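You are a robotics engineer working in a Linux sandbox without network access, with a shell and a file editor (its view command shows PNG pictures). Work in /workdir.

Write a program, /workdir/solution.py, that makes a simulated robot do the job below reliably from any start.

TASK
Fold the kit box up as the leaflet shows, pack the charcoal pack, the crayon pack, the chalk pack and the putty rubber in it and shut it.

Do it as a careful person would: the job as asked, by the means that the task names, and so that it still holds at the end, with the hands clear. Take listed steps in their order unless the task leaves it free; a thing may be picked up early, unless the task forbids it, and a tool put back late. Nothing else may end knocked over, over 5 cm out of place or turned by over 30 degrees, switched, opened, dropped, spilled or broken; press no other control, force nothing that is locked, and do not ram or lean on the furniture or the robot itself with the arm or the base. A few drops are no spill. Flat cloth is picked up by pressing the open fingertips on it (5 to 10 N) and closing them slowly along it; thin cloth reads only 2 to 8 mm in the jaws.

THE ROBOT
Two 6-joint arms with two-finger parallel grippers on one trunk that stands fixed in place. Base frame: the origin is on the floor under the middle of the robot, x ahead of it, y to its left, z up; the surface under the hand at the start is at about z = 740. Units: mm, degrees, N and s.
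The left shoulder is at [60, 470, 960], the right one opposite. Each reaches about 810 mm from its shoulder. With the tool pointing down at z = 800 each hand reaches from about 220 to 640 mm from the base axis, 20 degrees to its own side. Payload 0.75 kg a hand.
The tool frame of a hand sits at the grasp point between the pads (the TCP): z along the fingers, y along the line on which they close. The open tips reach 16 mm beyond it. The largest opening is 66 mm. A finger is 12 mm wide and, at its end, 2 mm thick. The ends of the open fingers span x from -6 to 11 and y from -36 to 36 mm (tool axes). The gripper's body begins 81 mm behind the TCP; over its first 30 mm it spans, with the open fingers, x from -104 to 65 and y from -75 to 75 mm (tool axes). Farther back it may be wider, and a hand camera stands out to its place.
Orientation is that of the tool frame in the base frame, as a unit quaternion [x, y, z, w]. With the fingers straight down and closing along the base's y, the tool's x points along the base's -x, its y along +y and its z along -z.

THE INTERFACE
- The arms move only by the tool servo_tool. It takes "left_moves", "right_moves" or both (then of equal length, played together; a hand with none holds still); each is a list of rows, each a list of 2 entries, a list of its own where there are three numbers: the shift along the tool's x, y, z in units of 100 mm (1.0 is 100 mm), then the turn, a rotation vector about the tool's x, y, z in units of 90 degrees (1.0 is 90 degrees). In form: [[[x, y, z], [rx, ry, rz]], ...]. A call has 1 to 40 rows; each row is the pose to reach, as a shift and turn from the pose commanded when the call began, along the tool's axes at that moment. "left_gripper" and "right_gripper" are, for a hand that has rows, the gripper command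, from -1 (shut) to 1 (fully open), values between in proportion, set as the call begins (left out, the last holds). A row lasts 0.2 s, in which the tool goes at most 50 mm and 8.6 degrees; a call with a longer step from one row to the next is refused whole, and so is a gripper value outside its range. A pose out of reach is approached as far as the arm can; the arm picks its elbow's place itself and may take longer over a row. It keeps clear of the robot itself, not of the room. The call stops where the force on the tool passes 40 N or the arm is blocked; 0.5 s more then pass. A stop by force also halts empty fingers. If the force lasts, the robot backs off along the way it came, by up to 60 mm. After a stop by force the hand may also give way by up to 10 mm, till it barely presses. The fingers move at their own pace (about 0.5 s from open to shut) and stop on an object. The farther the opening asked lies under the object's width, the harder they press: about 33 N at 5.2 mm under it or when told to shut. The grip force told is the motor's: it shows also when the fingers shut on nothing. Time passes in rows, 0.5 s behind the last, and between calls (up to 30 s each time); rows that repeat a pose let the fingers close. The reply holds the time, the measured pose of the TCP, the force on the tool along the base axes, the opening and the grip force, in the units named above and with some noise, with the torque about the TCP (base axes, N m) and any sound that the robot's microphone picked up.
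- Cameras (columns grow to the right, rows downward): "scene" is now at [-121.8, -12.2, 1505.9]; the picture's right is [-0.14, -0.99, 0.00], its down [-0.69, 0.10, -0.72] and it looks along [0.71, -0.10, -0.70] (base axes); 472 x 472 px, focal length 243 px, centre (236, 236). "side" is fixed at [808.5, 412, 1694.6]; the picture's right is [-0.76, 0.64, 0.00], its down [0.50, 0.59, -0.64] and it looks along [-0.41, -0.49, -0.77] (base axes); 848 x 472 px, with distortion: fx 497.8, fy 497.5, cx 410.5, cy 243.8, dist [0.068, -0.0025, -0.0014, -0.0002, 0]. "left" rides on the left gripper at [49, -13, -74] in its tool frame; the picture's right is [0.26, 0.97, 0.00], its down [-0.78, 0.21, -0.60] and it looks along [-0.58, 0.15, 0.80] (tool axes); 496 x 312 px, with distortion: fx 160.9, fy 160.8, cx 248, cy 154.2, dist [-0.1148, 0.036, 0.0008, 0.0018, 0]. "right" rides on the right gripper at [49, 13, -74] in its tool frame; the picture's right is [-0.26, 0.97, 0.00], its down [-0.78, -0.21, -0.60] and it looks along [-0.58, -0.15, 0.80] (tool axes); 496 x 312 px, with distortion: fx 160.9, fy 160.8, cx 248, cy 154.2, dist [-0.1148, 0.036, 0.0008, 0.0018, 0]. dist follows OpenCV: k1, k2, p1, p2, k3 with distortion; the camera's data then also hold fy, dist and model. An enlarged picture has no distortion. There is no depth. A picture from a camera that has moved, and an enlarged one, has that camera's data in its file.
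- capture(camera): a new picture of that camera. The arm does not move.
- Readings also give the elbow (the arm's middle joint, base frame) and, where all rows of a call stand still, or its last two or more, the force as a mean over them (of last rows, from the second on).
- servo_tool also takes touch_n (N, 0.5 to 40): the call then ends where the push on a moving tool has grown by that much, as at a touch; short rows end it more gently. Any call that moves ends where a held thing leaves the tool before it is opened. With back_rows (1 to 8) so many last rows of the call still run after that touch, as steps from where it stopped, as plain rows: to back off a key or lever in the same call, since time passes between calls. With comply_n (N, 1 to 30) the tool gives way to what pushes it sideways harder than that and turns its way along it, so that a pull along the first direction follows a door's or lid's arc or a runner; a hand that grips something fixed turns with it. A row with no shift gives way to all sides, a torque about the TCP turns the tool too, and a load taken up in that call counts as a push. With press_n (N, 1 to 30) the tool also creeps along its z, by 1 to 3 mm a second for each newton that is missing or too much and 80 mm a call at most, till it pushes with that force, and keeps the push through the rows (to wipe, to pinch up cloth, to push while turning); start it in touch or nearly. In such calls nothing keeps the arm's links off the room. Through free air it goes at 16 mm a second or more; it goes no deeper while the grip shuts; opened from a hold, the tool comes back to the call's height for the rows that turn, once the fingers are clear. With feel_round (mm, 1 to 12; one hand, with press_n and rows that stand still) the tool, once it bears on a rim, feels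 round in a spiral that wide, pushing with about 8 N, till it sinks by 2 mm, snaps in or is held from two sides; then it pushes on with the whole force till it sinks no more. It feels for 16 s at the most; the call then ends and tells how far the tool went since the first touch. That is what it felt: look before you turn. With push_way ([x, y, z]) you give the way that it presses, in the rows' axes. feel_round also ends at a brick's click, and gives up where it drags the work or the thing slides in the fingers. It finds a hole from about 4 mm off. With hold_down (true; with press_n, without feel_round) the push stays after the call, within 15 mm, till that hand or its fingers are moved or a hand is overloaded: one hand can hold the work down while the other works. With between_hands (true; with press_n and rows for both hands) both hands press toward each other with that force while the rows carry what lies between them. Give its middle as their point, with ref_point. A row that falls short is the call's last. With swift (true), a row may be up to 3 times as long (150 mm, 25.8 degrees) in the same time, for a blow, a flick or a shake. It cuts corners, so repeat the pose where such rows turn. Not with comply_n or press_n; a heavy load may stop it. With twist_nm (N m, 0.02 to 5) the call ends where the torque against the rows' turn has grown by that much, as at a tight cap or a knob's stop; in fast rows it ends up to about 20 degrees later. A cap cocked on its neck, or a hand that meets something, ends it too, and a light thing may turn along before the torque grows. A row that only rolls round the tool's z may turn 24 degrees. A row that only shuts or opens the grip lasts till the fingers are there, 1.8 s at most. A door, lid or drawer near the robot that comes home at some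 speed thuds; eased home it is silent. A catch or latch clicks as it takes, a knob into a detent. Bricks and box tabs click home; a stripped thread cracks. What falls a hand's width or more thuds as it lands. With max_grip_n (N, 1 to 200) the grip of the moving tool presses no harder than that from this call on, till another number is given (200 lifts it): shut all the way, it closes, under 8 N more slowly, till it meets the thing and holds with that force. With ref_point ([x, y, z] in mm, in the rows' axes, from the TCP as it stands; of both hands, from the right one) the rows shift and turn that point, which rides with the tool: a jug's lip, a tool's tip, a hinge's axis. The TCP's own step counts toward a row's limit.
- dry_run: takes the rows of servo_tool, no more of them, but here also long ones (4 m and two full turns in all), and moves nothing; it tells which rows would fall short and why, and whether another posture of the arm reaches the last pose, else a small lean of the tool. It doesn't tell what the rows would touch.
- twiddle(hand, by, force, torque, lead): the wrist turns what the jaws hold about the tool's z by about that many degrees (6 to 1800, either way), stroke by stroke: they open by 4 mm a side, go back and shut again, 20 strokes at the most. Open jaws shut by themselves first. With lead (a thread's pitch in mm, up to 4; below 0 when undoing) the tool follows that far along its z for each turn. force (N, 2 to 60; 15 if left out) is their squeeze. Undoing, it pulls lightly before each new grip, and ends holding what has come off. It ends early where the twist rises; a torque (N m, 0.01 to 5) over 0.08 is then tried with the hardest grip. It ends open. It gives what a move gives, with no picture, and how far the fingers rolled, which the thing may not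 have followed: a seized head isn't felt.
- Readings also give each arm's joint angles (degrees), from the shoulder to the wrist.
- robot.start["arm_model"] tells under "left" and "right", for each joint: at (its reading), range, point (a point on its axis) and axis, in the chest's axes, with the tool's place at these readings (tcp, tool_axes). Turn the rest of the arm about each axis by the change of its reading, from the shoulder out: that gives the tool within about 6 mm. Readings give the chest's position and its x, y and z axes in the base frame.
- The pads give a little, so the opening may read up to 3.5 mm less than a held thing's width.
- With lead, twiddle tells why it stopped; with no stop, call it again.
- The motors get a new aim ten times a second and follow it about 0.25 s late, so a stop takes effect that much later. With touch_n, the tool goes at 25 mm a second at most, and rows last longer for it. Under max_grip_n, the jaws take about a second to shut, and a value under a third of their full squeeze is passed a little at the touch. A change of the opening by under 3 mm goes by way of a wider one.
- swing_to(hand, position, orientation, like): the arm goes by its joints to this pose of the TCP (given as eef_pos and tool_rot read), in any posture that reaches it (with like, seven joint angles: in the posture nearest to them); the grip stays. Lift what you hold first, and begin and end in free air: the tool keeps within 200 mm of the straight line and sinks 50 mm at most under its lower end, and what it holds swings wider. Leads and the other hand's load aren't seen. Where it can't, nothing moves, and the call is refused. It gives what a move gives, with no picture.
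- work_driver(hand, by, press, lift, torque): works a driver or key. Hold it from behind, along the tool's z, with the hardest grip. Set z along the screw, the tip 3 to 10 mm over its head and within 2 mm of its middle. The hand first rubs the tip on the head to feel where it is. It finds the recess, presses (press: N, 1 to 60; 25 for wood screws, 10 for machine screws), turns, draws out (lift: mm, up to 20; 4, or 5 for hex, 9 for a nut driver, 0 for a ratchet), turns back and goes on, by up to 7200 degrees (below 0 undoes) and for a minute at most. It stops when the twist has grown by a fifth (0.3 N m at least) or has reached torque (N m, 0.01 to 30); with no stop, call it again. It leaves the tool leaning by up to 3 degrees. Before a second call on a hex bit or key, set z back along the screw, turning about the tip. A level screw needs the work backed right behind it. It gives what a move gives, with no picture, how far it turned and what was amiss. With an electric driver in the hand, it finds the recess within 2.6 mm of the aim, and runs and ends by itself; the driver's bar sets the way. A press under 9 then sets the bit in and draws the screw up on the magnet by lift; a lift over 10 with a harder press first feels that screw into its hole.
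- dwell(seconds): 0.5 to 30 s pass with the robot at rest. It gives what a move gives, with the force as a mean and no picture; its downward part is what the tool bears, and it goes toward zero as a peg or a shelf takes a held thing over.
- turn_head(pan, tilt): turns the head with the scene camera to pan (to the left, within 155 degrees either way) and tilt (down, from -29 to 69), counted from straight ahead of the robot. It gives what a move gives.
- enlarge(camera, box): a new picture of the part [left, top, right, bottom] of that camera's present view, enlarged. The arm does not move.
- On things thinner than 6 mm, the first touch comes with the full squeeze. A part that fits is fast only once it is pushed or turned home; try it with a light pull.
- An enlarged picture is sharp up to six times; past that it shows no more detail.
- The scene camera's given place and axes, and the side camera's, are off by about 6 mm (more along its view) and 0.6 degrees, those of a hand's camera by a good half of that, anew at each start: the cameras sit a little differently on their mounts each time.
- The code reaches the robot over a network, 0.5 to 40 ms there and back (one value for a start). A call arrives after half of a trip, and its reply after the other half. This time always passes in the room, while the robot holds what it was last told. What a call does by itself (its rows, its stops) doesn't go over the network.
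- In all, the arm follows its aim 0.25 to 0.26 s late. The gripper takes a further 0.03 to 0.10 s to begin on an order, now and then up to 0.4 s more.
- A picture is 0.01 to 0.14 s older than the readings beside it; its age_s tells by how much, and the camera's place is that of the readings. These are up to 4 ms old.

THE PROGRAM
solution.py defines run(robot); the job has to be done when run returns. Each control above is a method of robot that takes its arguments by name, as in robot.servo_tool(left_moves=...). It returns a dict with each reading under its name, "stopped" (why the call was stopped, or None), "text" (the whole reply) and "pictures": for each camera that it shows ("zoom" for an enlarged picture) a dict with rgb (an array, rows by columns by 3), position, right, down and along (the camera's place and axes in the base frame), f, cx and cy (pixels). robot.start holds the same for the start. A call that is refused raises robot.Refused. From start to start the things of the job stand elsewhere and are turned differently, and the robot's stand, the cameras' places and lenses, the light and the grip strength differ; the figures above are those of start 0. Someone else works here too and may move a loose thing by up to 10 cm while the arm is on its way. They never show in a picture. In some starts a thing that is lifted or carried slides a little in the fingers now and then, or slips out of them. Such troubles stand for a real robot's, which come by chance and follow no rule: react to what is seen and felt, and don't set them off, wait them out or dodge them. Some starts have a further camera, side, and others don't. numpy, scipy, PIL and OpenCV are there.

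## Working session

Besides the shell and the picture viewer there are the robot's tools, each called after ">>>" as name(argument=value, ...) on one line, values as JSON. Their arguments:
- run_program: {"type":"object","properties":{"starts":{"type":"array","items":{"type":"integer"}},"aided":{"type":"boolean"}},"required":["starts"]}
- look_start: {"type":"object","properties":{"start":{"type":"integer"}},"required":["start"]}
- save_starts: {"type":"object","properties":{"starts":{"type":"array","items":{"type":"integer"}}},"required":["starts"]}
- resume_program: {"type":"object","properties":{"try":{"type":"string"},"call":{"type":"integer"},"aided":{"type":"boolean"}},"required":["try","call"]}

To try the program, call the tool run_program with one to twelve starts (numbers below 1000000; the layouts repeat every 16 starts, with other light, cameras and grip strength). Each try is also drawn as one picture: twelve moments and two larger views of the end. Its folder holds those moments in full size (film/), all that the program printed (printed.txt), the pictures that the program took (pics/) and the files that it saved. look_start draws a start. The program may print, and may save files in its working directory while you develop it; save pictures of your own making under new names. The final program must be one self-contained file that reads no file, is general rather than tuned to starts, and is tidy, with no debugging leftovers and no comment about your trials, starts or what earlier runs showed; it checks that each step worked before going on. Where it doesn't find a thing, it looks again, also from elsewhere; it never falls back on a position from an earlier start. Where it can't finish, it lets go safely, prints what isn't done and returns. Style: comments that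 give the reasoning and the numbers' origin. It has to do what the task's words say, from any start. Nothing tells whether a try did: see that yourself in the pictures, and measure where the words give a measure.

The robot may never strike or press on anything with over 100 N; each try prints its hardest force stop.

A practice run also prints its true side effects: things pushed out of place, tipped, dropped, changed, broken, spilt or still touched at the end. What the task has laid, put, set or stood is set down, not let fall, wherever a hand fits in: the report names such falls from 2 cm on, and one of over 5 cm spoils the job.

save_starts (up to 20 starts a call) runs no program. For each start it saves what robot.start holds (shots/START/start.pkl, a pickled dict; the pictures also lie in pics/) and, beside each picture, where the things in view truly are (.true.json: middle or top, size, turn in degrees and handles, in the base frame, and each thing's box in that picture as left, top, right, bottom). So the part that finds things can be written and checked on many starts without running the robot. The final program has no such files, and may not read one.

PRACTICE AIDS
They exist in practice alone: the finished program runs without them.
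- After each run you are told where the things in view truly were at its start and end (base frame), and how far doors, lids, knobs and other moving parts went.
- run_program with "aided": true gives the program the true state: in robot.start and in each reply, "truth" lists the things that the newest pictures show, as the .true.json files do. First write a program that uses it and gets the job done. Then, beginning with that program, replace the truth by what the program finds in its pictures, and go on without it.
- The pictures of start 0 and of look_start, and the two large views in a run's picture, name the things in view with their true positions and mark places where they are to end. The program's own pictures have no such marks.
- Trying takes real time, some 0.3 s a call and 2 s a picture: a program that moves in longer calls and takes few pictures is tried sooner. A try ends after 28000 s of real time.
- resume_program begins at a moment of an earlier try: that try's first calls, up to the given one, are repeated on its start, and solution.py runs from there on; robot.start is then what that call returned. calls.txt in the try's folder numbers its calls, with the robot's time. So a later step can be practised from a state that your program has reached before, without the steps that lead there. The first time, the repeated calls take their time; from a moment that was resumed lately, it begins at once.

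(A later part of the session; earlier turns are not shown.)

```bash
cd /workdir && cat src/c_see.py src/d2_look.py
```

```text
# ---------------------------------------------------------------------------------------------------- seeing
# One vector holds all that is estimated from pictures.  For each arm: six joint zeros, then shift and turn of its
# camera on the gripper.  Then shift and turn of the scene camera, x, y and yaw of the box, and its crease angles.
ARM_AT = {'left': 0, 'right': 12}
SCENE_AT, BOX_AT, CREASE_AT = 24, 30, 33
# Spreads to begin with, from the errors that the interface names; the wrist's zeros are the least sure.
SPREAD = np.r_[[1.2, 1.2, 1.2, 3, 2, 3, 4, 4, 4, .2, .2, .2] * 2, [5] * 3, [.5] * 3, 10, 10, 3, [.3] * len(CREASES)]
FLEX = np.array([0, 0, .4, 0, 0, 0])                 # what the links bend, as a share of the joints' sag
# Warmth, greenness and lightness (see View) less those of the card; so taken they hardly change with light and camera.
COLOURS = {'card': (0, 0, -.15), 'table': (-.38, -.01, -.3), 'paper': (-.2, -.01, .3), 'charcoal pack': (-.24, -.01, -.8),
           'crayon pack': (.12, -.15, -.25), 'chalk pack': (-.25, .12, -.4), 'putty rubber': (.2, .07, -.1)}
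KINDS = list(COLOURS)
TABLE_WARMTH = COLOURS['table'][0]


def true_joints(side, q, zero):
    return q + zero + FLEX * joint_load(side, q)[0]


def sample(image, uv):
    grid = np.float32(np.clip(uv, -9, 9999).reshape(len(uv), -1, 2))
    return cv2.remap(image, grid[..., 0], grid[..., 1], cv2.INTER_LINEAR).reshape(uv.shape[:-1] + image.shape[2:])


class View:
    """A picture, freed of distortion, with its camera as the robot tells it."""

    def __init__(self, camera, picture, joints, spheres, tint=None):
        self.camera, self.joints, self.spheres = camera, joints, spheres
        self.rgb, self.f = picture['rgb'], picture['f']
        self.centre = np.array([picture['cx'], picture['cy']]) - .5
        if 'dist' in picture:
            lens = np.array([[self.f, 0, self.centre[0]], [0, picture['fy'], self.centre[1]], [0, 0, 1]])
            border = np.array([60, 30])              # straightening a wide lens spreads the picture
            self.centre = self.centre + border
            plain = np.array([[self.f, 0, self.centre[0]], [0, self.f, self.centre[1]], [0, 0, 1]])
            size = tuple(int(n) for n in np.array(self.rgb.shape[1::-1]) + 2 * border)
            maps = cv2.initUndistortRectifyMap(lens, np.array(picture['dist'], float), None, plain, size, cv2.CV_32FC1)
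            self.rgb = cv2.remap(self.rgb, *maps, cv2.INTER_LINEAR)
        self.size = np.array(self.rgb.shape[1::-1])
        left, _, right = np.linalg.svd(np.column_stack([picture['right'], picture['down'], picture['along']]))
        self.told = np.array(picture['position'], float), left @ right
        smooth = cv2.GaussianBlur(np.float32(self.rgb), (0, 0), .6)
        red, green, blue = cv2.split(smooth)
        colours = np.dstack([(red - blue) / (red + blue + 16), (2 * green - red - blue) / (2 * green + red + blue + 32),
                             np.log(smooth.mean(2) + 8)])
        # The colour cast differs between cameras.  Unless it is known, the card's colour is taken from the warm part
        # of the table's middle, or else a usual one.
        if tint is None:
            spots = sample(colours, self.pixels(self.told, np.array(list(product(range(230, 570, 8), range(-400, 400, 8),
                                                                                 [TABLE])))))
            warm = spots[spots[:, 0] > .13]
            tint = np.median(warm, 0) if len(warm) > 30 else np.array([.27, .01, 4.95])
        self.tint, self.colours = tint, np.float32(colours - tint)

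    def pose(self, state):
        """The camera's true place and axes according to a state."""
        eye, axes = self.told
        if self.camera == 'scene':
            return eye + state[SCENE_AT:SCENE_AT + 3], turn(state[SCENE_AT + 3:SCENE_AT + 6]) @ axes
        arm, side = state[ARM_AT[self.camera]:][:12], 1 if self.camera == 'left' else -1
        p0, R0 = arm_chain(side, self.joints)[:2]
        p, R = arm_chain(side, true_joints(side, self.joints, arm[:6]))[:2]
        return p + R @ ((eye - p0) @ R0 + arm[6:9]), R @ turn(arm[9:]) @ R0.T @ axes

    def moved(self, joints, spheres):
        """This hand camera's view as it would be from other joint readings, for planning (the picture is the old one)."""
        side, view = 1 if self.camera == 'left' else -1, copy(self)
        (p0, R0), (p, R) = arm_chain(side, self.joints)[:2], arm_chain(side, joints)[:2]
        view.joints, view.spheres = joints, spheres
        view.told = p + R @ R0.T @ (self.told[0] - p0), R @ R0.T @ self.told[1]
        return view

    def unknowns(self):
        return range(SCENE_AT, BOX_AT) if self.camera == 'scene' else range(ARM_AT[self.camera], ARM_AT[self.camera] + 12)

    def pixels(self, pose, points):
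        seen = (points - pose[0]) @ pose[1]
        return self.centre + self.f * seen[..., :2] / np.maximum(seen[..., 2:], 1e-3)

    def rays(self, pose, pixels):
        """Rays through pixels, scaled to a depth of 1 mm."""
        return np.c_[(pixels - self.centre) / self.f, np.ones(len(pixels))] @ pose[1].T

    def kinds(self, pixels):
        """For each pixel the number of the nearest colour, or -1 where it is black or outside the picture."""
        colours = sample(self.colours, pixels)
        # Shadows change the lightness far more than the rest.
        nearest = np.argmin(np.sum(((colours[..., None, :] - list(COLOURS.values())) / [.05, .035, .35]) ** 2, -1), -1)
        inside = np.all((pixels >= 0) & (pixels <= self.size - 1), -1)
        return np.where(inside & (colours[..., 2] > -2.5), nearest, -1)

    def hidden(self, pose, points):
        """Which points the arms may hide, or the plate that carries them."""
        centres, radii = self.spheres[0] - pose[0], self.spheres[1]
        apart = np.linalg.norm(centres, axis=1)
        sight = points - pose[0]
        far = np.linalg.norm(sight, axis=1)[:, None]
        along = sight @ centres.T / far
        over_plate = points[:, 0] - sight[:, 0] * (PLATE[1] - points[:, 2]) / np.maximum(-sight[:, 2], 1) < PLATE[0] + 4
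        return over_plate | np.any(
            (apart > 1.3 * radii) & (along > 0) & (along < far) & (apart ** 2 - along ** 2 < radii ** 2), 1)


def box_of(state):
    return Box(*state[BOX_AT:CREASE_AT], dict(zip(CREASES, state[CREASE_AT:])))


class Outline:
    """The box's edge points that a view should show against the table, each with the line of pixels across it."""

    def __init__(self, view, pose, box):
        points, outward, normal = box.edges()
        depth = (points - pose[0]) @ pose[1][:, 2]
        middle = view.pixels(pose, points)
        along = view.pixels(pose, points + np.cross(normal, outward)) - middle
        across = np.c_[along[:, 1], -along[:, 0]] / np.maximum(np.linalg.norm(along, axis=1), 1e-6)[:, None]
        across *= np.sign(np.sum(across * (view.pixels(pose, points + outward) - middle), 1) + 1e-9)[:, None]
        # Of the card's two faces, the one that lies farther out in the picture makes the outline.
        thick = np.sum(across * (view.pixels(pose, points + HALF * normal) - middle), 1)
        face = np.where(thick > 0, HALF, -HALF)
        pixel = middle + np.abs(thick)[:, None] * across
        keep = np.nonzero((depth > 25) & np.all((pixel > 3) & (pixel < view.size - 4), 1)
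                          & ~view.hidden(pose, points))[0]
        step = np.clip(5 * view.f / depth[keep], 3, 8)[:, None] * across[keep]
        own, near, far = (box.first_hit(pose[0], view.rays(pose, p)) - depth[keep]
                          for p in (middle[keep] - .3 * step, pixel[keep] + .4 * step, pixel[keep] + step))
        free = (own > -12) & np.isinf(near) & np.isinf(far)
        self.index = i = keep[free]
        self.face, self.pixel, self.across, self.found = face[i], pixel[i], across[i], pixel[i]

    def evidence(self, view, offsets):
        """How much the picture looks like the edge at each of these half-pixel offsets across it."""
        steps = np.arange(offsets[0] - 4, offsets[-1] + 4.1, .5)
        line = self.pixel[:, None] + steps[None, :, None] * self.across[:, None]
        warmth, _, light = np.moveaxis(sample(view.colours, line), 2, 0)
        k = np.arange(len(offsets)) + 8

        def mean(profile, first, last):
            total = np.c_[np.zeros(len(profile)), np.cumsum(profile, 1)]
            return (total[:, k + last + 1] - total[:, k + first]) / (last - first + 1)

        # Card inside and blue table outside.  The robot is grey; so is the table where it is washed out, but far lighter.
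        bluest = TABLE_WARMTH * np.interp(mean(light, 3, 8), (-1, -.5), (.82, .62))
        fits = (mean(warmth, -8, -3) > -.14) & (mean(warmth, 3, 8) < bluest) & (mean(light, 3, 8) > -1.8)
        return np.where(fits, (mean(warmth, 1, 3) - mean(warmth, -3, -1)) / TABLE_WARMTH, 0)

    def match(self, view, reach):
        """Looks for each edge point within reach pixels, and keeps those that are found."""
        self.wanted = self.index
        if not len(self.index):
            return
        offsets = np.arange(-reach, reach + .1, .5)
        score = self.evidence(view, offsets)
        best = np.argmax(score * (1 - .4 * (offsets / reach) ** 2), 1)
        rows, j = np.arange(len(best)), np.clip(best, 1, len(offsets) - 2)
        a, b, c = score[rows, j - 1], score[rows, j], score[rows, j + 1]
        shift = offsets[j] + .5 * np.clip(.5 * (a - c) / np.minimum(a - 2 * b + c, -1e-6), -1, 1)
        good = (j == best) & (b > .12)
        self.found = self.pixel + shift[:, None] * self.across
        self.keep(good)

    def keep(self, which):
        self.index, self.face, self.across, self.found = (
            values[which] for values in (self.index, self.face, self.across, self.found))


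def equations(view, outline, state, scale):
    """Normal equations for the state from one view, and the misses in pixels.  Misses beyond scale count little."""
    pose, box = view.pose(state), box_of(state)
    points, _, normal = box.edges()
    points = points[outline.index] + outline.face[:, None] * normal[outline.index]
    miss = np.sum(outline.across * (view.pixels(pose, points) - outline.found), 1)
    seen = (points - pose[0]) @ pose[1]
    # Change of the miss per mm that the point moves.
    slope = (np.c_[outline.across, -np.sum(outline.across * seen[:, :2], 1) / seen[:, 2]]
             * (view.f / seen[:, 2:])) @ pose[1].T
    by_camera = -np.c_[slope, np.radians(np.cross(points - pose[0], slope))]
    J = np.zeros((len(miss), len(state)))
    for i in view.unknowns():
        moved = view.pose(state + .01 * (np.arange(len(state)) == i))
        J[:, i] = by_camera @ np.r_[moved[0] - pose[0], turn_of(moved[1] @ pose[1].T)] / .01
    J[:, BOX_AT:CREASE_AT] = np.c_[slope[:, :2], np.radians(np.cross(points - box.origin, slope)[:, 2])]
    for i, name in enumerate(CREASES):
        point, out, up = box.crease(name)
        J[:, CREASE_AT + i] = (np.radians(np.cross(points - point, slope) @ np.cross(out, up))
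                               * MOVED_BY[EDGE_PANEL[outline.index], i])
    weight = 1 / (1 + (miss / scale) ** 2) ** 2 / (1.5 * scale) ** 2
    # Each picture has a small pose error of its own (play in the joints), which no number of edge points averages out.
    own = np.array([.3] * 3 + [.02] * 3 if view.camera == 'scene' else [.7] * 3 + [.15] * 3)
    shared = J.T @ (weight[:, None] * by_camera)
    takes = shared @ np.linalg.inv(by_camera.T @ (weight[:, None] * by_camera) + np.diag(own ** -2))
    return (J.T @ (weight[:, None] * J) - takes @ shared.T,
            J.T @ (weight * miss) - takes @ (by_camera.T @ (weight * miss)), miss)


class Estimate:
    """The state with its covariance; each look at the box corrects both (an iterated Kalman update)."""

    def __init__(self):
        self.state, self.cov = np.zeros(len(SPREAD)), np.diag(SPREAD ** 2)
        self.built = None, None

    @property
    def box(self):
        if not np.array_equal(self.built[0], self.state):
            self.built = self.state.copy(), box_of(self.state)
        return self.built[1]

    def suppose(self, index, value, spread):
        """Forgets what was known of one unknown."""
        self.cov[index], self.cov[:, index] = 0, 0
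        self.state[index], self.cov[index, index] = value, spread ** 2

    def place_box(self, x, y, yaw, spread=10.):
        for i, (value, s) in enumerate(((x, spread), (y, spread), (yaw, spread / 3))):
            self.suppose(BOX_AT + i, value, s)

    def set_crease(self, name, angle, spread=10.):
        self.suppose(CREASE_AT + CREASES.index(name), angle, spread)

    def loosen(self, index, spread):
        """Adds to the doubt about one unknown."""
        self.cov[index, index] += spread ** 2

    def promise(self, view):
        """The information that a view is expected to give."""
        return equations(view, Outline(view, view.pose(self.state), self.box), self.state, 1.5)[0]

    def fit(self, views, reaches, first=None):
        """State and covariance that fit the views, and the numbers of the edge points wanted and of those that fit."""
        state, known = (self.state if first is None else first).copy(), np.linalg.inv(self.cov)
        for reach in reaches:
            outlines = [Outline(view, view.pose(state), box_of(state)) for view in views]
            for view, outline in zip(views, outlines):
                outline.match(view, reach)
            for scale in (max(reach / 2.5, 1), max(reach / 5, .8)):
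                parts = [equations(view, outline, state, scale) for view, outline in zip(views, outlines)]
                information = known + sum(part[0] for part in parts)
                state -= np.linalg.solve(information, known @ (state - self.state) + sum(part[1] for part in parts))
        return (state, np.linalg.inv(information), np.concatenate([outline.wanted for outline in outlines]),
                np.concatenate([outline.index[np.abs(part[2]) < 1.8] for outline, part in zip(outlines, parts)]))

    def scan(self, views, state, guesses):
        """Tries the doubtful creases at all angles, and the guesses for several at once, against the box's silhouette.

        The edge fit only finds what is near the estimate; this finds a fold that has not turned out as meant.
        """
        shadows, spread = [Silhouette(view, view.pose(state)) for view in views], np.sqrt(np.diag(self.cov))

        def worth(trial):
            off = (trial - self.state)[CREASE_AT:] / np.maximum(spread[CREASE_AT:], 2)
            box = box_of(trial)
            return sum(shadow.cover(box) for shadow in shadows) - 25 * np.sum(np.log(1 + off ** 2))

        def changed(angles):
            trial = state.copy()
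            trial[[CREASE_AT + CREASES.index(name) for name in angles]] = list(angles.values())
            return trial

        doubtful = [name for name in CREASES if spread[CREASE_AT + CREASES.index(name)] > 3]
        state = max([state] + [changed(guess) for guess in guesses], key=worth)
        for name in doubtful:
            state = max([state] + [changed({name: angle}) for angle in range(-48 * ('ear' in name), 125, 6)], key=worth)
        for step, name in product((6, 3, 3), doubtful):
            angle = state[CREASE_AT + CREASES.index(name)]
            state = max([state, changed({name: angle - step}), changed({name: angle + step})], key=worth)
        return state


class Silhouette:
    """A view as votes: card speaks for the box being in front of a pixel, table against it."""

    def __init__(self, view, pose):
        self.view, self.pose = view, pose
        pixels = np.dstack(np.meshgrid(*(np.arange(0., n, 2) for n in view.size)))
        kinds, rays = view.kinds(pixels), view.rays(pose, pixels.reshape(-1, 2))
        points = pose[0] + rays * ((TABLE + 30 - pose[0][2]) / np.minimum(rays[:, 2:], -.05))
        self.votes = np.float32(kinds == 0) - np.float32(kinds == 1)
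        self.votes[view.hidden(pose, points).reshape(kinds.shape)] = 0

    def cover(self, box):
        """The sum of the votes, in pixels, that the box would cover."""
        points, _, normal = box.edges()
        shape = np.zeros(self.votes.shape, np.uint8)
        ahead = (points - self.pose[0]) @ self.pose[1][:, 2] > 15
        for face in (HALF, -HALF):
            pixels = np.int32(self.view.pixels(self.pose, (points + face * normal)[ahead]) * 8)
            for outline in np.split(pixels, np.nonzero(np.diff(EDGE_PANEL[ahead]))[0] + 1):
                if len(outline) > 2:
                    cv2.fillConvexPoly(shape, cv2.convexHull(outline), 1, shift=4)
        return 4 * cv2.sumElems(self.votes * shape)[0]
# ---------------------------------------------------------------------------------------------------- looking
class Watcher(Rig):
    """Keeps the estimate of the box and of the arms' calibration up to date."""

    def __init__(self, robot):
        super().__init__(robot)
        self.dice = np.random.default_rng(0)
        self.tints = {}                  # the card's colour in each camera
        self.last_view = {hand.name: self.view_of(hand.name, robot.start['pictures'][hand.name]) for hand in self.hands}

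    def view_of(self, camera, picture):
        spheres = [np.concatenate(part) for part in zip(*(hand.spheres() for hand in self.hands))]
        joints = None if camera == 'scene' else self.hands[camera == 'right'].read
        return View(camera, picture, joints, spheres, self.tints.get(camera))

    def picture(self, camera):
        self.last_view[camera] = self.view_of(camera, self.call('capture', camera=camera)['pictures'][camera])
        return self.last_view[camera]

    def close_up(self, points):
        """An enlarged scene picture of the part that holds these points."""
        whole = self.last_view['scene']
        pixels = whole.pixels(whole.pose(self.known.state), points)
        half = min(np.ptp(pixels, axis=0).max() / 2 + 6, whole.size.min() / 2)
        middle = np.clip((pixels.min(0) + pixels.max(0)) / 2, half, whole.size - half)
        reply = self.call('enlarge', camera='scene', box=[int(n) for n in np.r_[middle - half, middle + half]])
        return self.view_of('scene', reply['pictures']['zoom'])

    def viewpoints(self, hand, targets, count):
        """Poses, drawn at random, from which the hand's camera looks at one of the targets."""
        view = self.last_view[hand.name]
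        p, R = arm_chain(hand.side, view.joints)[:2]
        eye, axes = (view.told[0] - p) @ R, R.T @ view.told[1]
        poses = []
        for _ in range(40 * count):
            R = turn(np.r_[self.dice.normal(0, 17, 2), 0]) @ about_z(self.dice.uniform(0, 360)) @ about_y(170)
            # The fingers fill the picture's lower middle, so the target is put above them.
            sight = axes @ unit([self.dice.uniform(-.3, .3), -.15, 1]) * self.dice.uniform(190, 290)
            pose = Pose(targets[self.dice.integers(len(targets))] - R @ (eye + sight), R)
            if pose.p[2] > TABLE + 85 and hand.margin(pose) > 6 and self.clearance(hand, pose) > 45:
                poses.append(pose)
                if len(poses) == count:
                    break
        return poses

    def survey(self, hand, targets, count, views):
        """Adds hand camera pictures to the views, taken from where they tell most that is not known yet."""
        information = np.linalg.inv(self.known.cov) + sum(self.known.promise(view) for view in views)
        options = []
        for pose in self.viewpoints(hand, targets, 16 + 4 * count):
            joints = arm_joints(hand.side, pose.p, pose.R)[0]
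            view = self.last_view[hand.name].moved(joints - hand.zero, [np.concatenate(part) for part in zip(
                hand.spheres(pose), self.other(hand).spheres())])
            options.append((pose, joints, self.known.promise(view)))
        while options and count:
            worth = [np.linalg.slogdet(information + gain)[1] - np.abs(joints - hand.joints).max() / 150
                     for _, joints, gain in options]
            pose, _, gain = options.pop(int(np.argmax(worth)))
            try:
                self.travel(hand, pose, OPEN, height=85)
            except NoWay:
                continue
            information, count = information + gain, count - 1
            views.append(self.picture(hand.name))

    def update(self, views, reaches, guesses=None):
        """Corrects the estimate by the views, if much of the outline, lengthwise and across, is where the fit puts it."""
        first = None
        if guesses is not None:
            first = self.known.scan(views, self.known.fit(views, (20, 12, 8))[0], guesses)
            # A crease that is far from where it was meant to be must not be drawn back there.
            for i, name in enumerate(CREASES, CREASE_AT):
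                if abs(first[i] - self.known.state[i]) > 2 * np.sqrt(self.known.cov[i, i]) + 3:
                    self.known.set_crease(name, first[i], 8)
        state, cov, wanted, fitting = self.known.fit(views, reaches, first)
        if not all(np.sum(facing[fitting]) > max(8, .4 * np.sum(facing[wanted])) for facing in (ALONG, ~ALONG)):
            return False
        self.known.state, self.known.cov = state, cov
        return True

    def overview(self):
        """Finds the box anywhere on the table, and the packs that the scene camera sees, with the arms out of the way."""
        self.park_both()
        for tilt in (55, 45, 65):
            self.call('turn_head', pan=0, tilt=tilt)
            view = self.picture('scene')
            pose, box = view.pose(self.known.state), self.known.box
            yaws = box.yaw + np.arange(-48, 49, 3) if self.box_found else np.arange(-180, 180, 3)
            cover, *place = find_box(view, pose, box, yaws)
            if cover > .5:
                self.known.place_box(*place)
                self.box_found = True
                self.table, self.leaflet = find_table(view, pose), find_leaflet(view, pose) or self.leaflet
                self.note_packs(view, [name for name in PACKS if name not in self.stowed])
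                return view
        raise Trouble('the box is not to be seen')

    def note_packs(self, view, names):
        """Enters those of the packs that a view shows elsewhere than they were thought to be, and tells which it shows."""
        kinds = table_map(view, view.pose(self.known.state), 9)
        found = {name: find_pack(kinds, name, self.table) for name in names}
        for name, pack in found.items():
            if pack and (name not in self.packs or np.linalg.norm((pack.origin - self.packs[name].origin)[:2]) > 25):
                self.packs[name] = self.laid(pack)
        return [name for name in names if found[name]]

    def laid(self, pack):
        """The pack at the height of what it lies on."""
        on_card = np.isfinite(self.known.box.first_hit(pack.origin + 12 * UP, -UP[None])[0])
        return Pack(pack.name, np.r_[pack.origin[:2], TABLE + 2 * HALF * on_card], pack.yaw)

    def calibrate(self):
        """The flat blank is a known pattern: views of it give the joints' zeros and the cameras' places."""
        self.overview()
        box = self.known.box
        views = [self.close_up(box.edges()[0])]
        for hand in self.hands:
            self.survey(hand, [box.at(u, v) for u in (-70, 70) for v in (-120, 0, 150, 300)], 6, views)
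            self.park(hand)
        if not self.update(views, (40, 30, 20, 12, 8, 5, 3)):
            raise Trouble('the pictures do not fit the blank')
        self.tints = {camera: np.median([view.tint for view in views if view.camera == camera], 0)
                      for camera in {view.camera for view in views}}
        self.packs = {}
        self.look()

    def look(self, guesses=()):
        """Measures where the box is and how its creases stand; if the pictures do not fit, with more of them."""
        for count in (1, 2, 3):
            self.overview()
            box = self.known.box
            views = [self.close_up(box.edges()[0])]
            doubt = np.diag(self.known.cov)[CREASE_AT:]
            targets = [box.at(0, 0), box.at(0, 200)] + [box.crease(name)[0] for name, d in zip(CREASES, doubt) if d > 9]
            for hand in self.hands:
                self.survey(hand, targets, count, views)
            if self.update(views, (12, 8, 5, 3), guesses):
                box = self.known.box
                self.packs.update({name: Pack(name, box.at(*place), box.yaw + yaw) for name, (place, yaw) in self.stowed.items()})
                return views
            for name in CREASES:
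                self.known.loosen(CREASE_AT + CREASES.index(name), 4)
        raise Trouble('the pictures do not fit the box')

    def confirm(self, hand):
        """Before a hand comes down: nobody has moved the box since the last look."""
        before = self.known.box
        views = [self.close_up(before.edges()[0]), self.picture(hand.name)]
        state, _, wanted, fitting = self.known.fit(views, (6, 4, 3))
        moved = np.linalg.norm(box_of(state).edges()[0] - before.edges()[0], axis=1).max()
        if moved > 6 or any(np.sum(facing[fitting]) < .3 * np.sum(facing[wanted]) - 3 for facing in (ALONG, ~ALONG)):
            raise Trouble('the box has been moved')
```

```bash
cd /workdir && cat src/d_move.py src/c2_find.py
```

```text
# ---------------------------------------------------------------------------------------------------- moving
OPEN = 66.
# A true pose of the TCP, with the force that the hand is to exert there.
Pose = namedtuple('Pose', 'p R push', defaults=[np.zeros(3)])
# A pack in a hand: spheres round it in the tool frame, its width between the pads, and the pose in which it was taken.
Load = namedtuple('Load', 'spheres width taken')


def tip_at(point, R, y=0., push=(0., 0., 0.)):
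    """The pose that brings a fingertip (see fingertip) to a point."""
    return Pose(point - R @ fingertip(y), R, np.array(push, float))


def shifted(pose, by):
    """The pose moved by a vector, exerting no force."""
    return Pose(pose.p + by, pose.R)


def between(a, b, share):
    return Pose(a.p + share * (b.p - a.p), a.R @ turn(share * turn_of(a.R.T @ b.R)), a.push + share * (b.push - a.push))


def in_rows(start, way, shift, rotation):
    """Fills in a way (lists of one pose a hand) so that no row shifts or turns more than this, or adds over 6 N."""
    rows = [start]
    for station in way:
        pairs = list(zip(rows[-1], station))
        count = int(np.ceil(max(max(1, np.linalg.norm(b.p - a.p) / shift, np.linalg.norm(b.push - a.push) / 6,
                                    np.linalg.norm(turn_of(a.R.T @ b.R)) / rotation) for a, b in pairs)))
        rows += [[between(a, b, (i + 1) / count) for a, b in pairs] for i in range(count)]
    return rows[1:]


class Hand:
    """One arm: what is read of it, where it is meant to be, and the command that brings it there."""

    def __init__(self, name, known):
        self.name, self.side, self.known = name, 1 if name == 'left' else -1, known
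        self.opening = OPEN
        self.load = None
        self.play = np.zeros(6)          # which side of its friction band each joint was last driven to, -1 to 1

    def note(self, reply):
        self.read = arm_joints(self.side, np.array(reply[self.name + '_eef_pos'], float),
                               Rotation.from_quat(reply[self.name + '_tool_rot']).as_matrix())[0]
        self.width = reply[self.name + '_width']
        self.force = np.array(reply[self.name + '_ft_force'], float)

    @property
    def zero(self):
        return self.known.state[ARM_AT[self.name]:][:6]

    @property
    def now(self):
        return Pose(*arm_chain(self.side, true_joints(self.side, self.read, self.zero))[:2])

    def restart(self):
        """Takes the arm's command to be where it stands, as at the start or after a stop."""
        self.aim, self.joints, self.play = self.now, self.read, np.zeros(6)
        self.sent = Pose(*arm_chain(self.side, self.read - joint_load(self.side, self.read)[0])[:2])
        self.adrift = True

    def command(self, pose):
        """The command for a true pose, ahead of it by what gravity, friction and the push take off the soft joints."""
        q = arm_joints(self.side, pose.p, pose.R)[0]
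        _, _, axes, at = arm_chain(self.side, q)
        sag, friction = joint_load(self.side, q)
        q = q - self.zero - FLEX * sag
        self.play = np.clip(self.play + (q - self.joints) / .15, -1, 1)
        self.aim, self.joints = pose, q
        torque = np.sum(axes * np.cross(pose.p - at, pose.push), 1) / 1000
        return Pose(*arm_chain(self.side, q - sag + self.play * friction + torque / STIFFNESS)[:2])

    def margin(self, pose):
        return arm_joints(self.side, pose.p, pose.R)[1]

    def in_reach(self, pose):
        """The pose itself if the arm gets there with a little to spare, or else one close by."""
        wrist = pose.p - WRIST_TO_TCP * pose.R[:, 2] - shoulder(self.side)
        q = arm_joints(self.side, pose.p - max(0, np.linalg.norm(wrist) - 594) * unit(wrist), pose.R)[0]
        return Pose(*arm_chain(self.side, np.clip(q, *JOINT_RANGE.T))[:2])

    def backed(self, pose):
        """The pose from which the hand comes down on the work and to which it withdraws: its tips clear the walls."""
        return self.in_reach(shifted(pose, 70 * UP - 15 * pose.R[:, 2]))

    def spheres(self, pose=None, opening=None):
        pose = pose or self.now
        centres, radii = hand_spheres(self.side, pose.p, pose.R, self.opening if opening is None else opening)
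        if self.load is None:
            return centres, radii
        return np.vstack([centres, pose.p + self.load.spheres[0] @ pose.R.T]), np.r_[radii, self.load.spheres[1]]


class Rig:
    """Both arms, and what they must keep clear of."""

    def __init__(self, robot):
        self.robot, self.known = robot, Estimate()
        self.hands = Hand('left', self.known), Hand('right', self.known)
        self.leaflet = None              # a point of its foot, and the way from there into it
        self.table = PLATE[0], -800, 800             # its near, right and left edges
        self.packs = {}                  # those that lie where they were last seen, by name
        self.stowed = {}                 # place and yaw in box axes of those that are in the box
        self.box_found = False
        self.clicks = 0
        for hand in self.hands:
            hand.note(robot.start)
            hand.restart()

    def call(self, control, **arguments):
        try:
            reply = getattr(self.robot, control)(**arguments)
        except self.robot.Refused as refusal:
            if control == 'servo_tool':
                for hand in self.hands:
                    hand.restart()
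            raise Trouble('refused: %s' % refusal)
        self.clicks += sum(line.count('click') for line in reply['text'].split('\n') if line.startswith('heard'))
        if 'left_eef_pos' in reply:
            for hand in self.hands:
                hand.note(reply)
        return reply

    def other(self, hand):
        return self.hands[hand is self.hands[0]]

    def move(self, hand, way, opening=None, step=20., **options):
        """Moves a hand along straight lines through the poses, by step mm a row, and returns the last reply."""
        if opening is not None:
            hand.opening = opening
            options[hand.name + '_gripper'] = float(np.clip(2 * opening / OPEN - 1, -1, 1))
        return self.move_together([hand], [[pose] for pose in way], step, **options)

    def move_together(self, hands, way, step=20., go_on=3, **options):
        """Like move, but each station of the way holds a pose for each of the hands."""
        poses = in_rows([hand.aim for hand in hands], way, step, 7.5)
        for i, hand in enumerate(hands):
            if min(hand.margin(row[i]) for row in poses) < min(-2, hand.margin(hand.aim) - 1):
                raise Trouble('a pose is out of reach')
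        commands = in_rows([hand.sent for hand in hands], [[hand.command(pose) for hand, pose in zip(hands, row)]
                                                           for row in poses], 49, 8.5)     # the limits for a row
        for first in range(0, len(commands), 40):
            part = commands[first:first + 40]
            for i, hand in enumerate(hands):
                p, R, _ = hand.sent
                options[hand.name + '_moves'] = [
                    [((row[i].p - p) @ R / 100).tolist(), (turn_of(R.T @ row[i].R) / 90).tolist()] for row in part]
            reply = self.call('servo_tool', **options)
            for hand, pose in zip(hands, part[-1]):
                hand.sent = pose
            if reply['stopped'] or 'as far as the arm can' in reply['text']:
                for hand in self.hands:
                    hand.restart()
                # Card that touches both fingers in passing counts as a held thing to the robot.
                if 'left the tool' in str(reply['stopped']) and go_on and hands[0].load is None:
                    done = np.argmin([np.linalg.norm(row[0].p - hands[0].aim.p) for row in poses])
                    return self.move_together(hands, poses[done:], step, go_on - 1, **options)
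                raise Trouble(reply['stopped'] or 'a pose was not reached')
        return reply

    def grip(self, hand, opening, force=200):
        return self.move(hand, [hand.aim] * 4, opening, max_grip_n=force)

    def wait(self, seconds):
        return self.call('dwell', seconds=float(seconds))

    def room(self, spheres, box=None, touched=()):
        """Least gap from a hand to the table, the robot's plate, the leaflet and what else it is not to touch."""
        centres, radii = spheres
        fingers = 2 * len(FINGER)
        # The robot checks its commands against the plate, and they lie up to 10 mm beside the hand and 30 below it.
        gaps = [np.min(centres[fingers:, 2] - radii[fingers:]) - TABLE,
                np.min(np.maximum(centres[:, 0] - PLATE[0] - 10, centres[:, 2] - PLATE[1] - 30) - radii)]
        gaps += [np.min(pack.gaps(spheres)) for name, pack in self.packs.items() if name not in touched]
        # A fingertip that is to slide on the table must not miss its edge.
        gaps += [tip[0] - self.table[0] - 8 for tip in centres[:fingers:len(FINGER)] if tip[2] < TABLE + 12]
        if self.box_found:
            card = (box or self.known.box).gaps(spheres)
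            card[[name in touched for name in NAMES], :fingers] = np.inf
            gaps.append(np.min(card))
        return min(*gaps, self.leaflet_gap(spheres))

    def leaflet_gap(self, spheres):
        """The leaflet is 420 mm wide and 300 mm high, and leans back by about a quarter of its height."""
        if self.leaflet is None:
            return np.inf
        foot, into = self.leaflet
        off = spheres[0] - foot
        return np.min(np.max([.25 * off[:, 2] - off @ into, off[:, 2] - 300,
                              np.abs(off @ np.cross(UP, into)) - 220], 0) - spheres[1])

    def clearance(self, hand, pose, opening=None):
        """Least gap from a hand at this pose to anything, the other arm included."""
        spheres = hand.spheres(pose, opening)
        return min(self.room(spheres), gap_between(spheres, self.other(hand).spheres()))

    def clearances(self, hand, pose, opening):
        """Gaps to the things, to the other arm, and from the fingertips to 14 mm over the table."""
        spheres = hand.spheres(pose, opening)
        return np.array([self.room(spheres), gap_between(spheres, self.other(hand).spheres()), pose.p[2] - TABLE - 30])

    def route(self, hand, goal, height, aside):
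        """Poses to the goal, evenly by the joints, at this height over the table at least.

        With aside, the arm takes up its new posture that many degrees off to its own side, away from the other arm.
        """
        raised = [hand.in_reach(shifted(pose, max(0, TABLE + height - pose.p[2]) * UP)) for pose in (hand.aim, goal)]
        joints = [arm_joints(hand.side, pose.p, pose.R)[0] for pose in [hand.aim, *raised, goal]]
        if aside:
            pan = min(joints[1][0], joints[2][0], max(joints[1][0], joints[2][0]) - aside)
            joints[2:2] = [np.r_[pan, q[1:]] for q in joints[1:3]]
        poses = []
        for a, b in zip(joints, joints[1:]):
            fine = [Pose(*arm_chain(hand.side, a + (b - a) * k)[:2]) for k in np.linspace(0, 1, 9)]
            count = int(np.ceil(8 * max(max(np.linalg.norm(d.p - c.p) / 42, np.linalg.norm(turn_of(c.R.T @ d.R)) / 7.4)
                                        for c, d in zip(fine, fine[1:])) - .05))
            poses += [Pose(*arm_chain(hand.side, a + (b - a) * (i + 1) / count)[:2]) for i in range(count)]
        return poses[:-1] + [goal]

    def travel(self, hand, goal, opening=None, height=0):
        """Goes through free air to a pose, by the lowest way that is clear."""
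        wide = max(hand.opening, opening or 0)
        ends = np.array([self.clearances(hand, pose, wide) for pose in (hand.aim, goal)])
        if ends[1, 1] < 0:
            raise NoWay('the other hand is in the way')
        need = np.minimum(ends.min(0), 20) - 3
        for aside, over in product((0, 30), (height, 100, 140, 190, 260, 330)):
            poses = self.route(hand, goal, max(over, height), aside)
            if all(np.all(self.clearances(hand, pose, wide) >= need) for pose in poses):
                break
        else:
            raise NoWay('no clear way for the %s hand' % hand.name)
        self.move(hand, poses, opening, step=45)
        if hand.adrift and self.clearance(hand, goal) > 40 and goal.p[2] > TABLE + 100:
            self.anchor(hand)

    def anchor(self, hand):
        """Rows are relative to the last command, so an unknown one is replaced here by an absolute one."""
        try:
            self.call('swing_to', hand=hand.name, position=hand.sent.p.tolist(),
                      orientation=Rotation.from_matrix(hand.sent.R).as_quat().tolist(),
                      like=np.insert(hand.read, 2, 0).tolist())
            hand.adrift = False
        except Trouble:
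            pass

    def park(self, hand):
        """Beside the table's middle and high up, where the hand hides nothing from the scene camera."""
        q = arm_joints(hand.side, np.array([280., 540. * hand.side, 1030.]), about_y(180))[0]
        goal = Pose(*arm_chain(hand.side, np.r_[q[:5], np.clip(hand.joints[5], -120, 120)])[:2])
        if hand.adrift or np.linalg.norm(hand.aim.p - goal.p) > 20:
            self.travel(hand, goal)

    def park_both(self):
        try:
            self.park(self.hands[0])
        except NoWay:
            pass
        for hand in self.hands[::-1]:
            self.park(hand)




# ---------------------------------------------------------------------------------------------------- finding
CELL = 4.                                            # mm per cell of the table's map
MAP_X, MAP_Y = np.arange(60, 900, CELL), np.arange(-800, 800, CELL)


def table_map(view, pose, height=0.):
    """The kinds of colour that a view shows, laid on a plane at this height over the table; -1 where unseen."""
    spots = np.dstack([*np.meshgrid(MAP_X, MAP_Y, indexing='ij'), np.full((len(MAP_X), len(MAP_Y)), TABLE + height)])
    kinds = view.kinds(view.pixels(pose, spots))
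    return np.where(view.hidden(pose, spots.reshape(-1, 3)).reshape(kinds.shape), -1, kinds)


def on_map(polygons, half):
    """A square patch of map, with the polygons (in mm from its middle) filled in."""
    shape = np.zeros((2 * half + 1,) * 2, np.uint8)
    for polygon in polygons:
        cv2.fillPoly(shape, [np.int32(np.round((polygon[:, 1::-1] / CELL + half) * 16))], 1, shift=4)
    return shape


def matches(votes, shape):
    """For each cell of the map, the sum of the votes under the shape when it is put there."""
    return cv2.matchTemplate(cv2.copyMakeBorder(np.float32(votes), *[len(shape) // 2] * 4, cv2.BORDER_CONSTANT),
                             np.float32(shape), cv2.TM_CCORR)


def peak(score):
    i, j = np.unravel_index(np.argmax(score), score.shape)
    return score[i, j], MAP_X[i], MAP_Y[j]


def find_box(view, pose, box, yaws):
    """Share covered, x, y and yaw at which the box's shadow, as cast from the camera, best covers the card seen."""
    kinds, found = table_map(view, pose), []
    for yaw in yaws:
        trial = Box(*box.origin[:2], yaw, box.angles)
        rays = [np.array([trial.on(name, *corner) for corner in PANELS[name][3]]) - pose[0] for name in NAMES]
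        shape = on_map([pose[0] + ray * (TABLE - pose[0][2]) / ray[:, 2:] - trial.origin for ray in rays], int(430 / CELL))
        # Card counts inside the shape, table in a band round it.
        score = matches(1. * (kinds == 0) - (kinds == 1), 2. * shape - cv2.dilate(shape, np.ones((15, 15))))
        found.append((*peak(score / shape.sum()), yaw))
    return max(found)


def find_table(view, pose):
    """x of the table's near edge (the plate's, if that hides it), and y of its right and left edges."""
    kinds = table_map(view, pose)
    rows = (kinds == 1)[(MAP_X > 290) & (MAP_X < 480)]
    right, left = np.median(MAP_Y[rows.argmax(1)]), np.median(MAP_Y[::-1][rows[:, ::-1].argmax(1)])
    columns = kinds[:, (MAP_Y > right + 30) & (MAP_Y < left - 30)]
    first, first_seen = (columns == 1).argmax(0), (columns >= 0).argmax(0)
    near = MAP_X[int(np.percentile(first, 25))] if np.percentile(first - first_seen, 25) > 1 else PLATE[0]
    return near, right, left


def find_leaflet(view, pose):
    """Middle of the leaflet's foot and the way into it: the near border of the pale patch behind the work."""
    pale = (table_map(view, pose) == KINDS.index('paper')) & (MAP_X > 480)[:, None] & (np.abs(MAP_Y) < 480)
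    pale = cv2.morphologyEx(np.uint8(pale), cv2.MORPH_OPEN, np.ones((5, 5)))
    pale = cv2.morphologyEx(pale, cv2.MORPH_CLOSE, np.ones((9, 9)))
    near = np.where(pale.any(0), MAP_X[pale.argmax(0)], np.inf)
    columns = np.nonzero(near < 780)[0]
    best = np.zeros(0, int)
    for a, b in product(columns[::4], repeat=2):
        if 80 < MAP_Y[b] - MAP_Y[a] < 420 and abs(near[b] - near[a]) < .5 * (MAP_Y[b] - MAP_Y[a]):
            off = near[columns] - near[a] - (near[b] - near[a]) * (columns - a) / (b - a)
            if np.sum(np.abs(off) < 7) > len(best) and np.mean(off < -15) < .1:
                best = columns[np.abs(off) < 7]
    if len(best) < 150 / CELL:
        return None
    slope, x = np.polyfit(MAP_Y[best], near[best], 1)
    y = np.mean(np.percentile(MAP_Y[best], [3, 97]))
    return np.array([x + slope * y, y, TABLE]), unit([1, -slope, 0])


def pack_votes(kinds, name):
    """A pack's colour speaks for it, other things against it.  White may be its print, and black the robot."""
    neutral = [-1, KINDS.index('paper'), KINDS.index('charcoal pack')]
    return np.where(kinds == KINDS.index(name), 1., np.where(np.isin(kinds, neutral), 0., -1.))


def find_pack(kinds, name, table):
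    """Where on a map (9 mm over the table) a patch of the pack's colour and size lies amid table or card, if anywhere."""
    kinds = np.where((MAP_X > table[0] + 4)[:, None] & (MAP_Y > table[1] + 4) & (MAP_Y < table[2] - 4), kinds, -1)
    found, ground = [], 1. * np.isin(kinds, (0, 1)) - (kinds > 1)
    for yaw in range(0, 180, 10):
        shape = on_map([Pack(name, (0, 0, 0), yaw).corners()[[0, 2, 6, 4]]], 24)
        ring = cv2.dilate(shape, np.ones((11, 11))) - cv2.dilate(shape, np.ones((7, 7)))
        score = matches(pack_votes(kinds, name), shape) / shape.sum()
        found.append((*peak(np.minimum(score, matches(ground, ring) / ring.sum() + .3) + .1 * score), yaw))
    score, x, y, yaw = max(found)
    return Pack(name, (x, y, TABLE), yaw) if score > .2 else None


def fit_pack(view, pose, pack, box):
    """The pack moved so that its silhouette best covers its colour in a view; None if that is not seen near it."""
    reach = view.pixels(pose, pack.corners()[:, None] + 35. * np.array(list(product((-1, 1), (-1, 1), [0])))).reshape(-1, 2)
    low, high = np.clip(reach.min(0), 0, view.size - 2), np.clip(reach.max(0), 2, view.size)
    step = max(high - low) / 200
    pixels = np.dstack(np.meshgrid(*(np.arange(a, b + step, step) for a, b in zip(low, high))))
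    votes, rays = pack_votes(view.kinds(pixels), pack.name), view.rays(pose, pixels.reshape(-1, 2))
    depth = (pack.origin[2] + pack.size[2] / 2 - pose[0][2]) / np.minimum(rays[:, 2], -.05)
    unseen = (view.hidden(pose, pose[0] + rays * depth[:, None]) | (box.first_hit(pose[0], rays) < depth - 10)
              ).reshape(votes.shape)
    votes[unseen] = 0

    def shape(trial):
        corners = np.int32((view.pixels(pose, trial.corners()) - low) / step * 16)
        return cv2.fillConvexPoly(np.zeros(votes.shape, np.uint8), cv2.convexHull(corners), 1, shift=4) > 0

    def best_of(offsets):
        """The mean of the best offsets (along, across, turn): where part of it is hidden, several are as good."""
        trials = [Pack(pack.name, pack.origin + pack.axes @ [a, b, 0], pack.yaw + c) for a, b, c in offsets]
        score = np.array([votes[shape(trial)].sum() for trial in trials])
        a, b, c = np.mean(np.array(offsets)[score >= score.max() - .003 * abs(score.max())], 0)
        return Pack(pack.name, pack.origin + pack.axes @ [a, b, 0], pack.yaw + c)

    pack = best_of(list(product(range(-24, 25, 8), range(-24, 25, 8), [0])))
    pack = best_of([(0, 0, c) for c in range(-90, 90, 6)])
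    for size in (4, 4, 2, 2, 1, 1):
        pack = best_of(size * np.array(list(product((-1, 0, 1), repeat=3))))
    inside = shape(pack)
    seen = inside & ~unseen
    spilt = np.sum(votes[cv2.dilate(np.uint8(inside), np.ones((25, 25))) > cv2.dilate(np.uint8(inside), np.ones((7, 7)))] > 0)
    good = seen.sum() > .4 * inside.sum() > 0 and votes[seen].mean() > .4 and spilt < .2 * inside.sum()
    return pack if good else None
```

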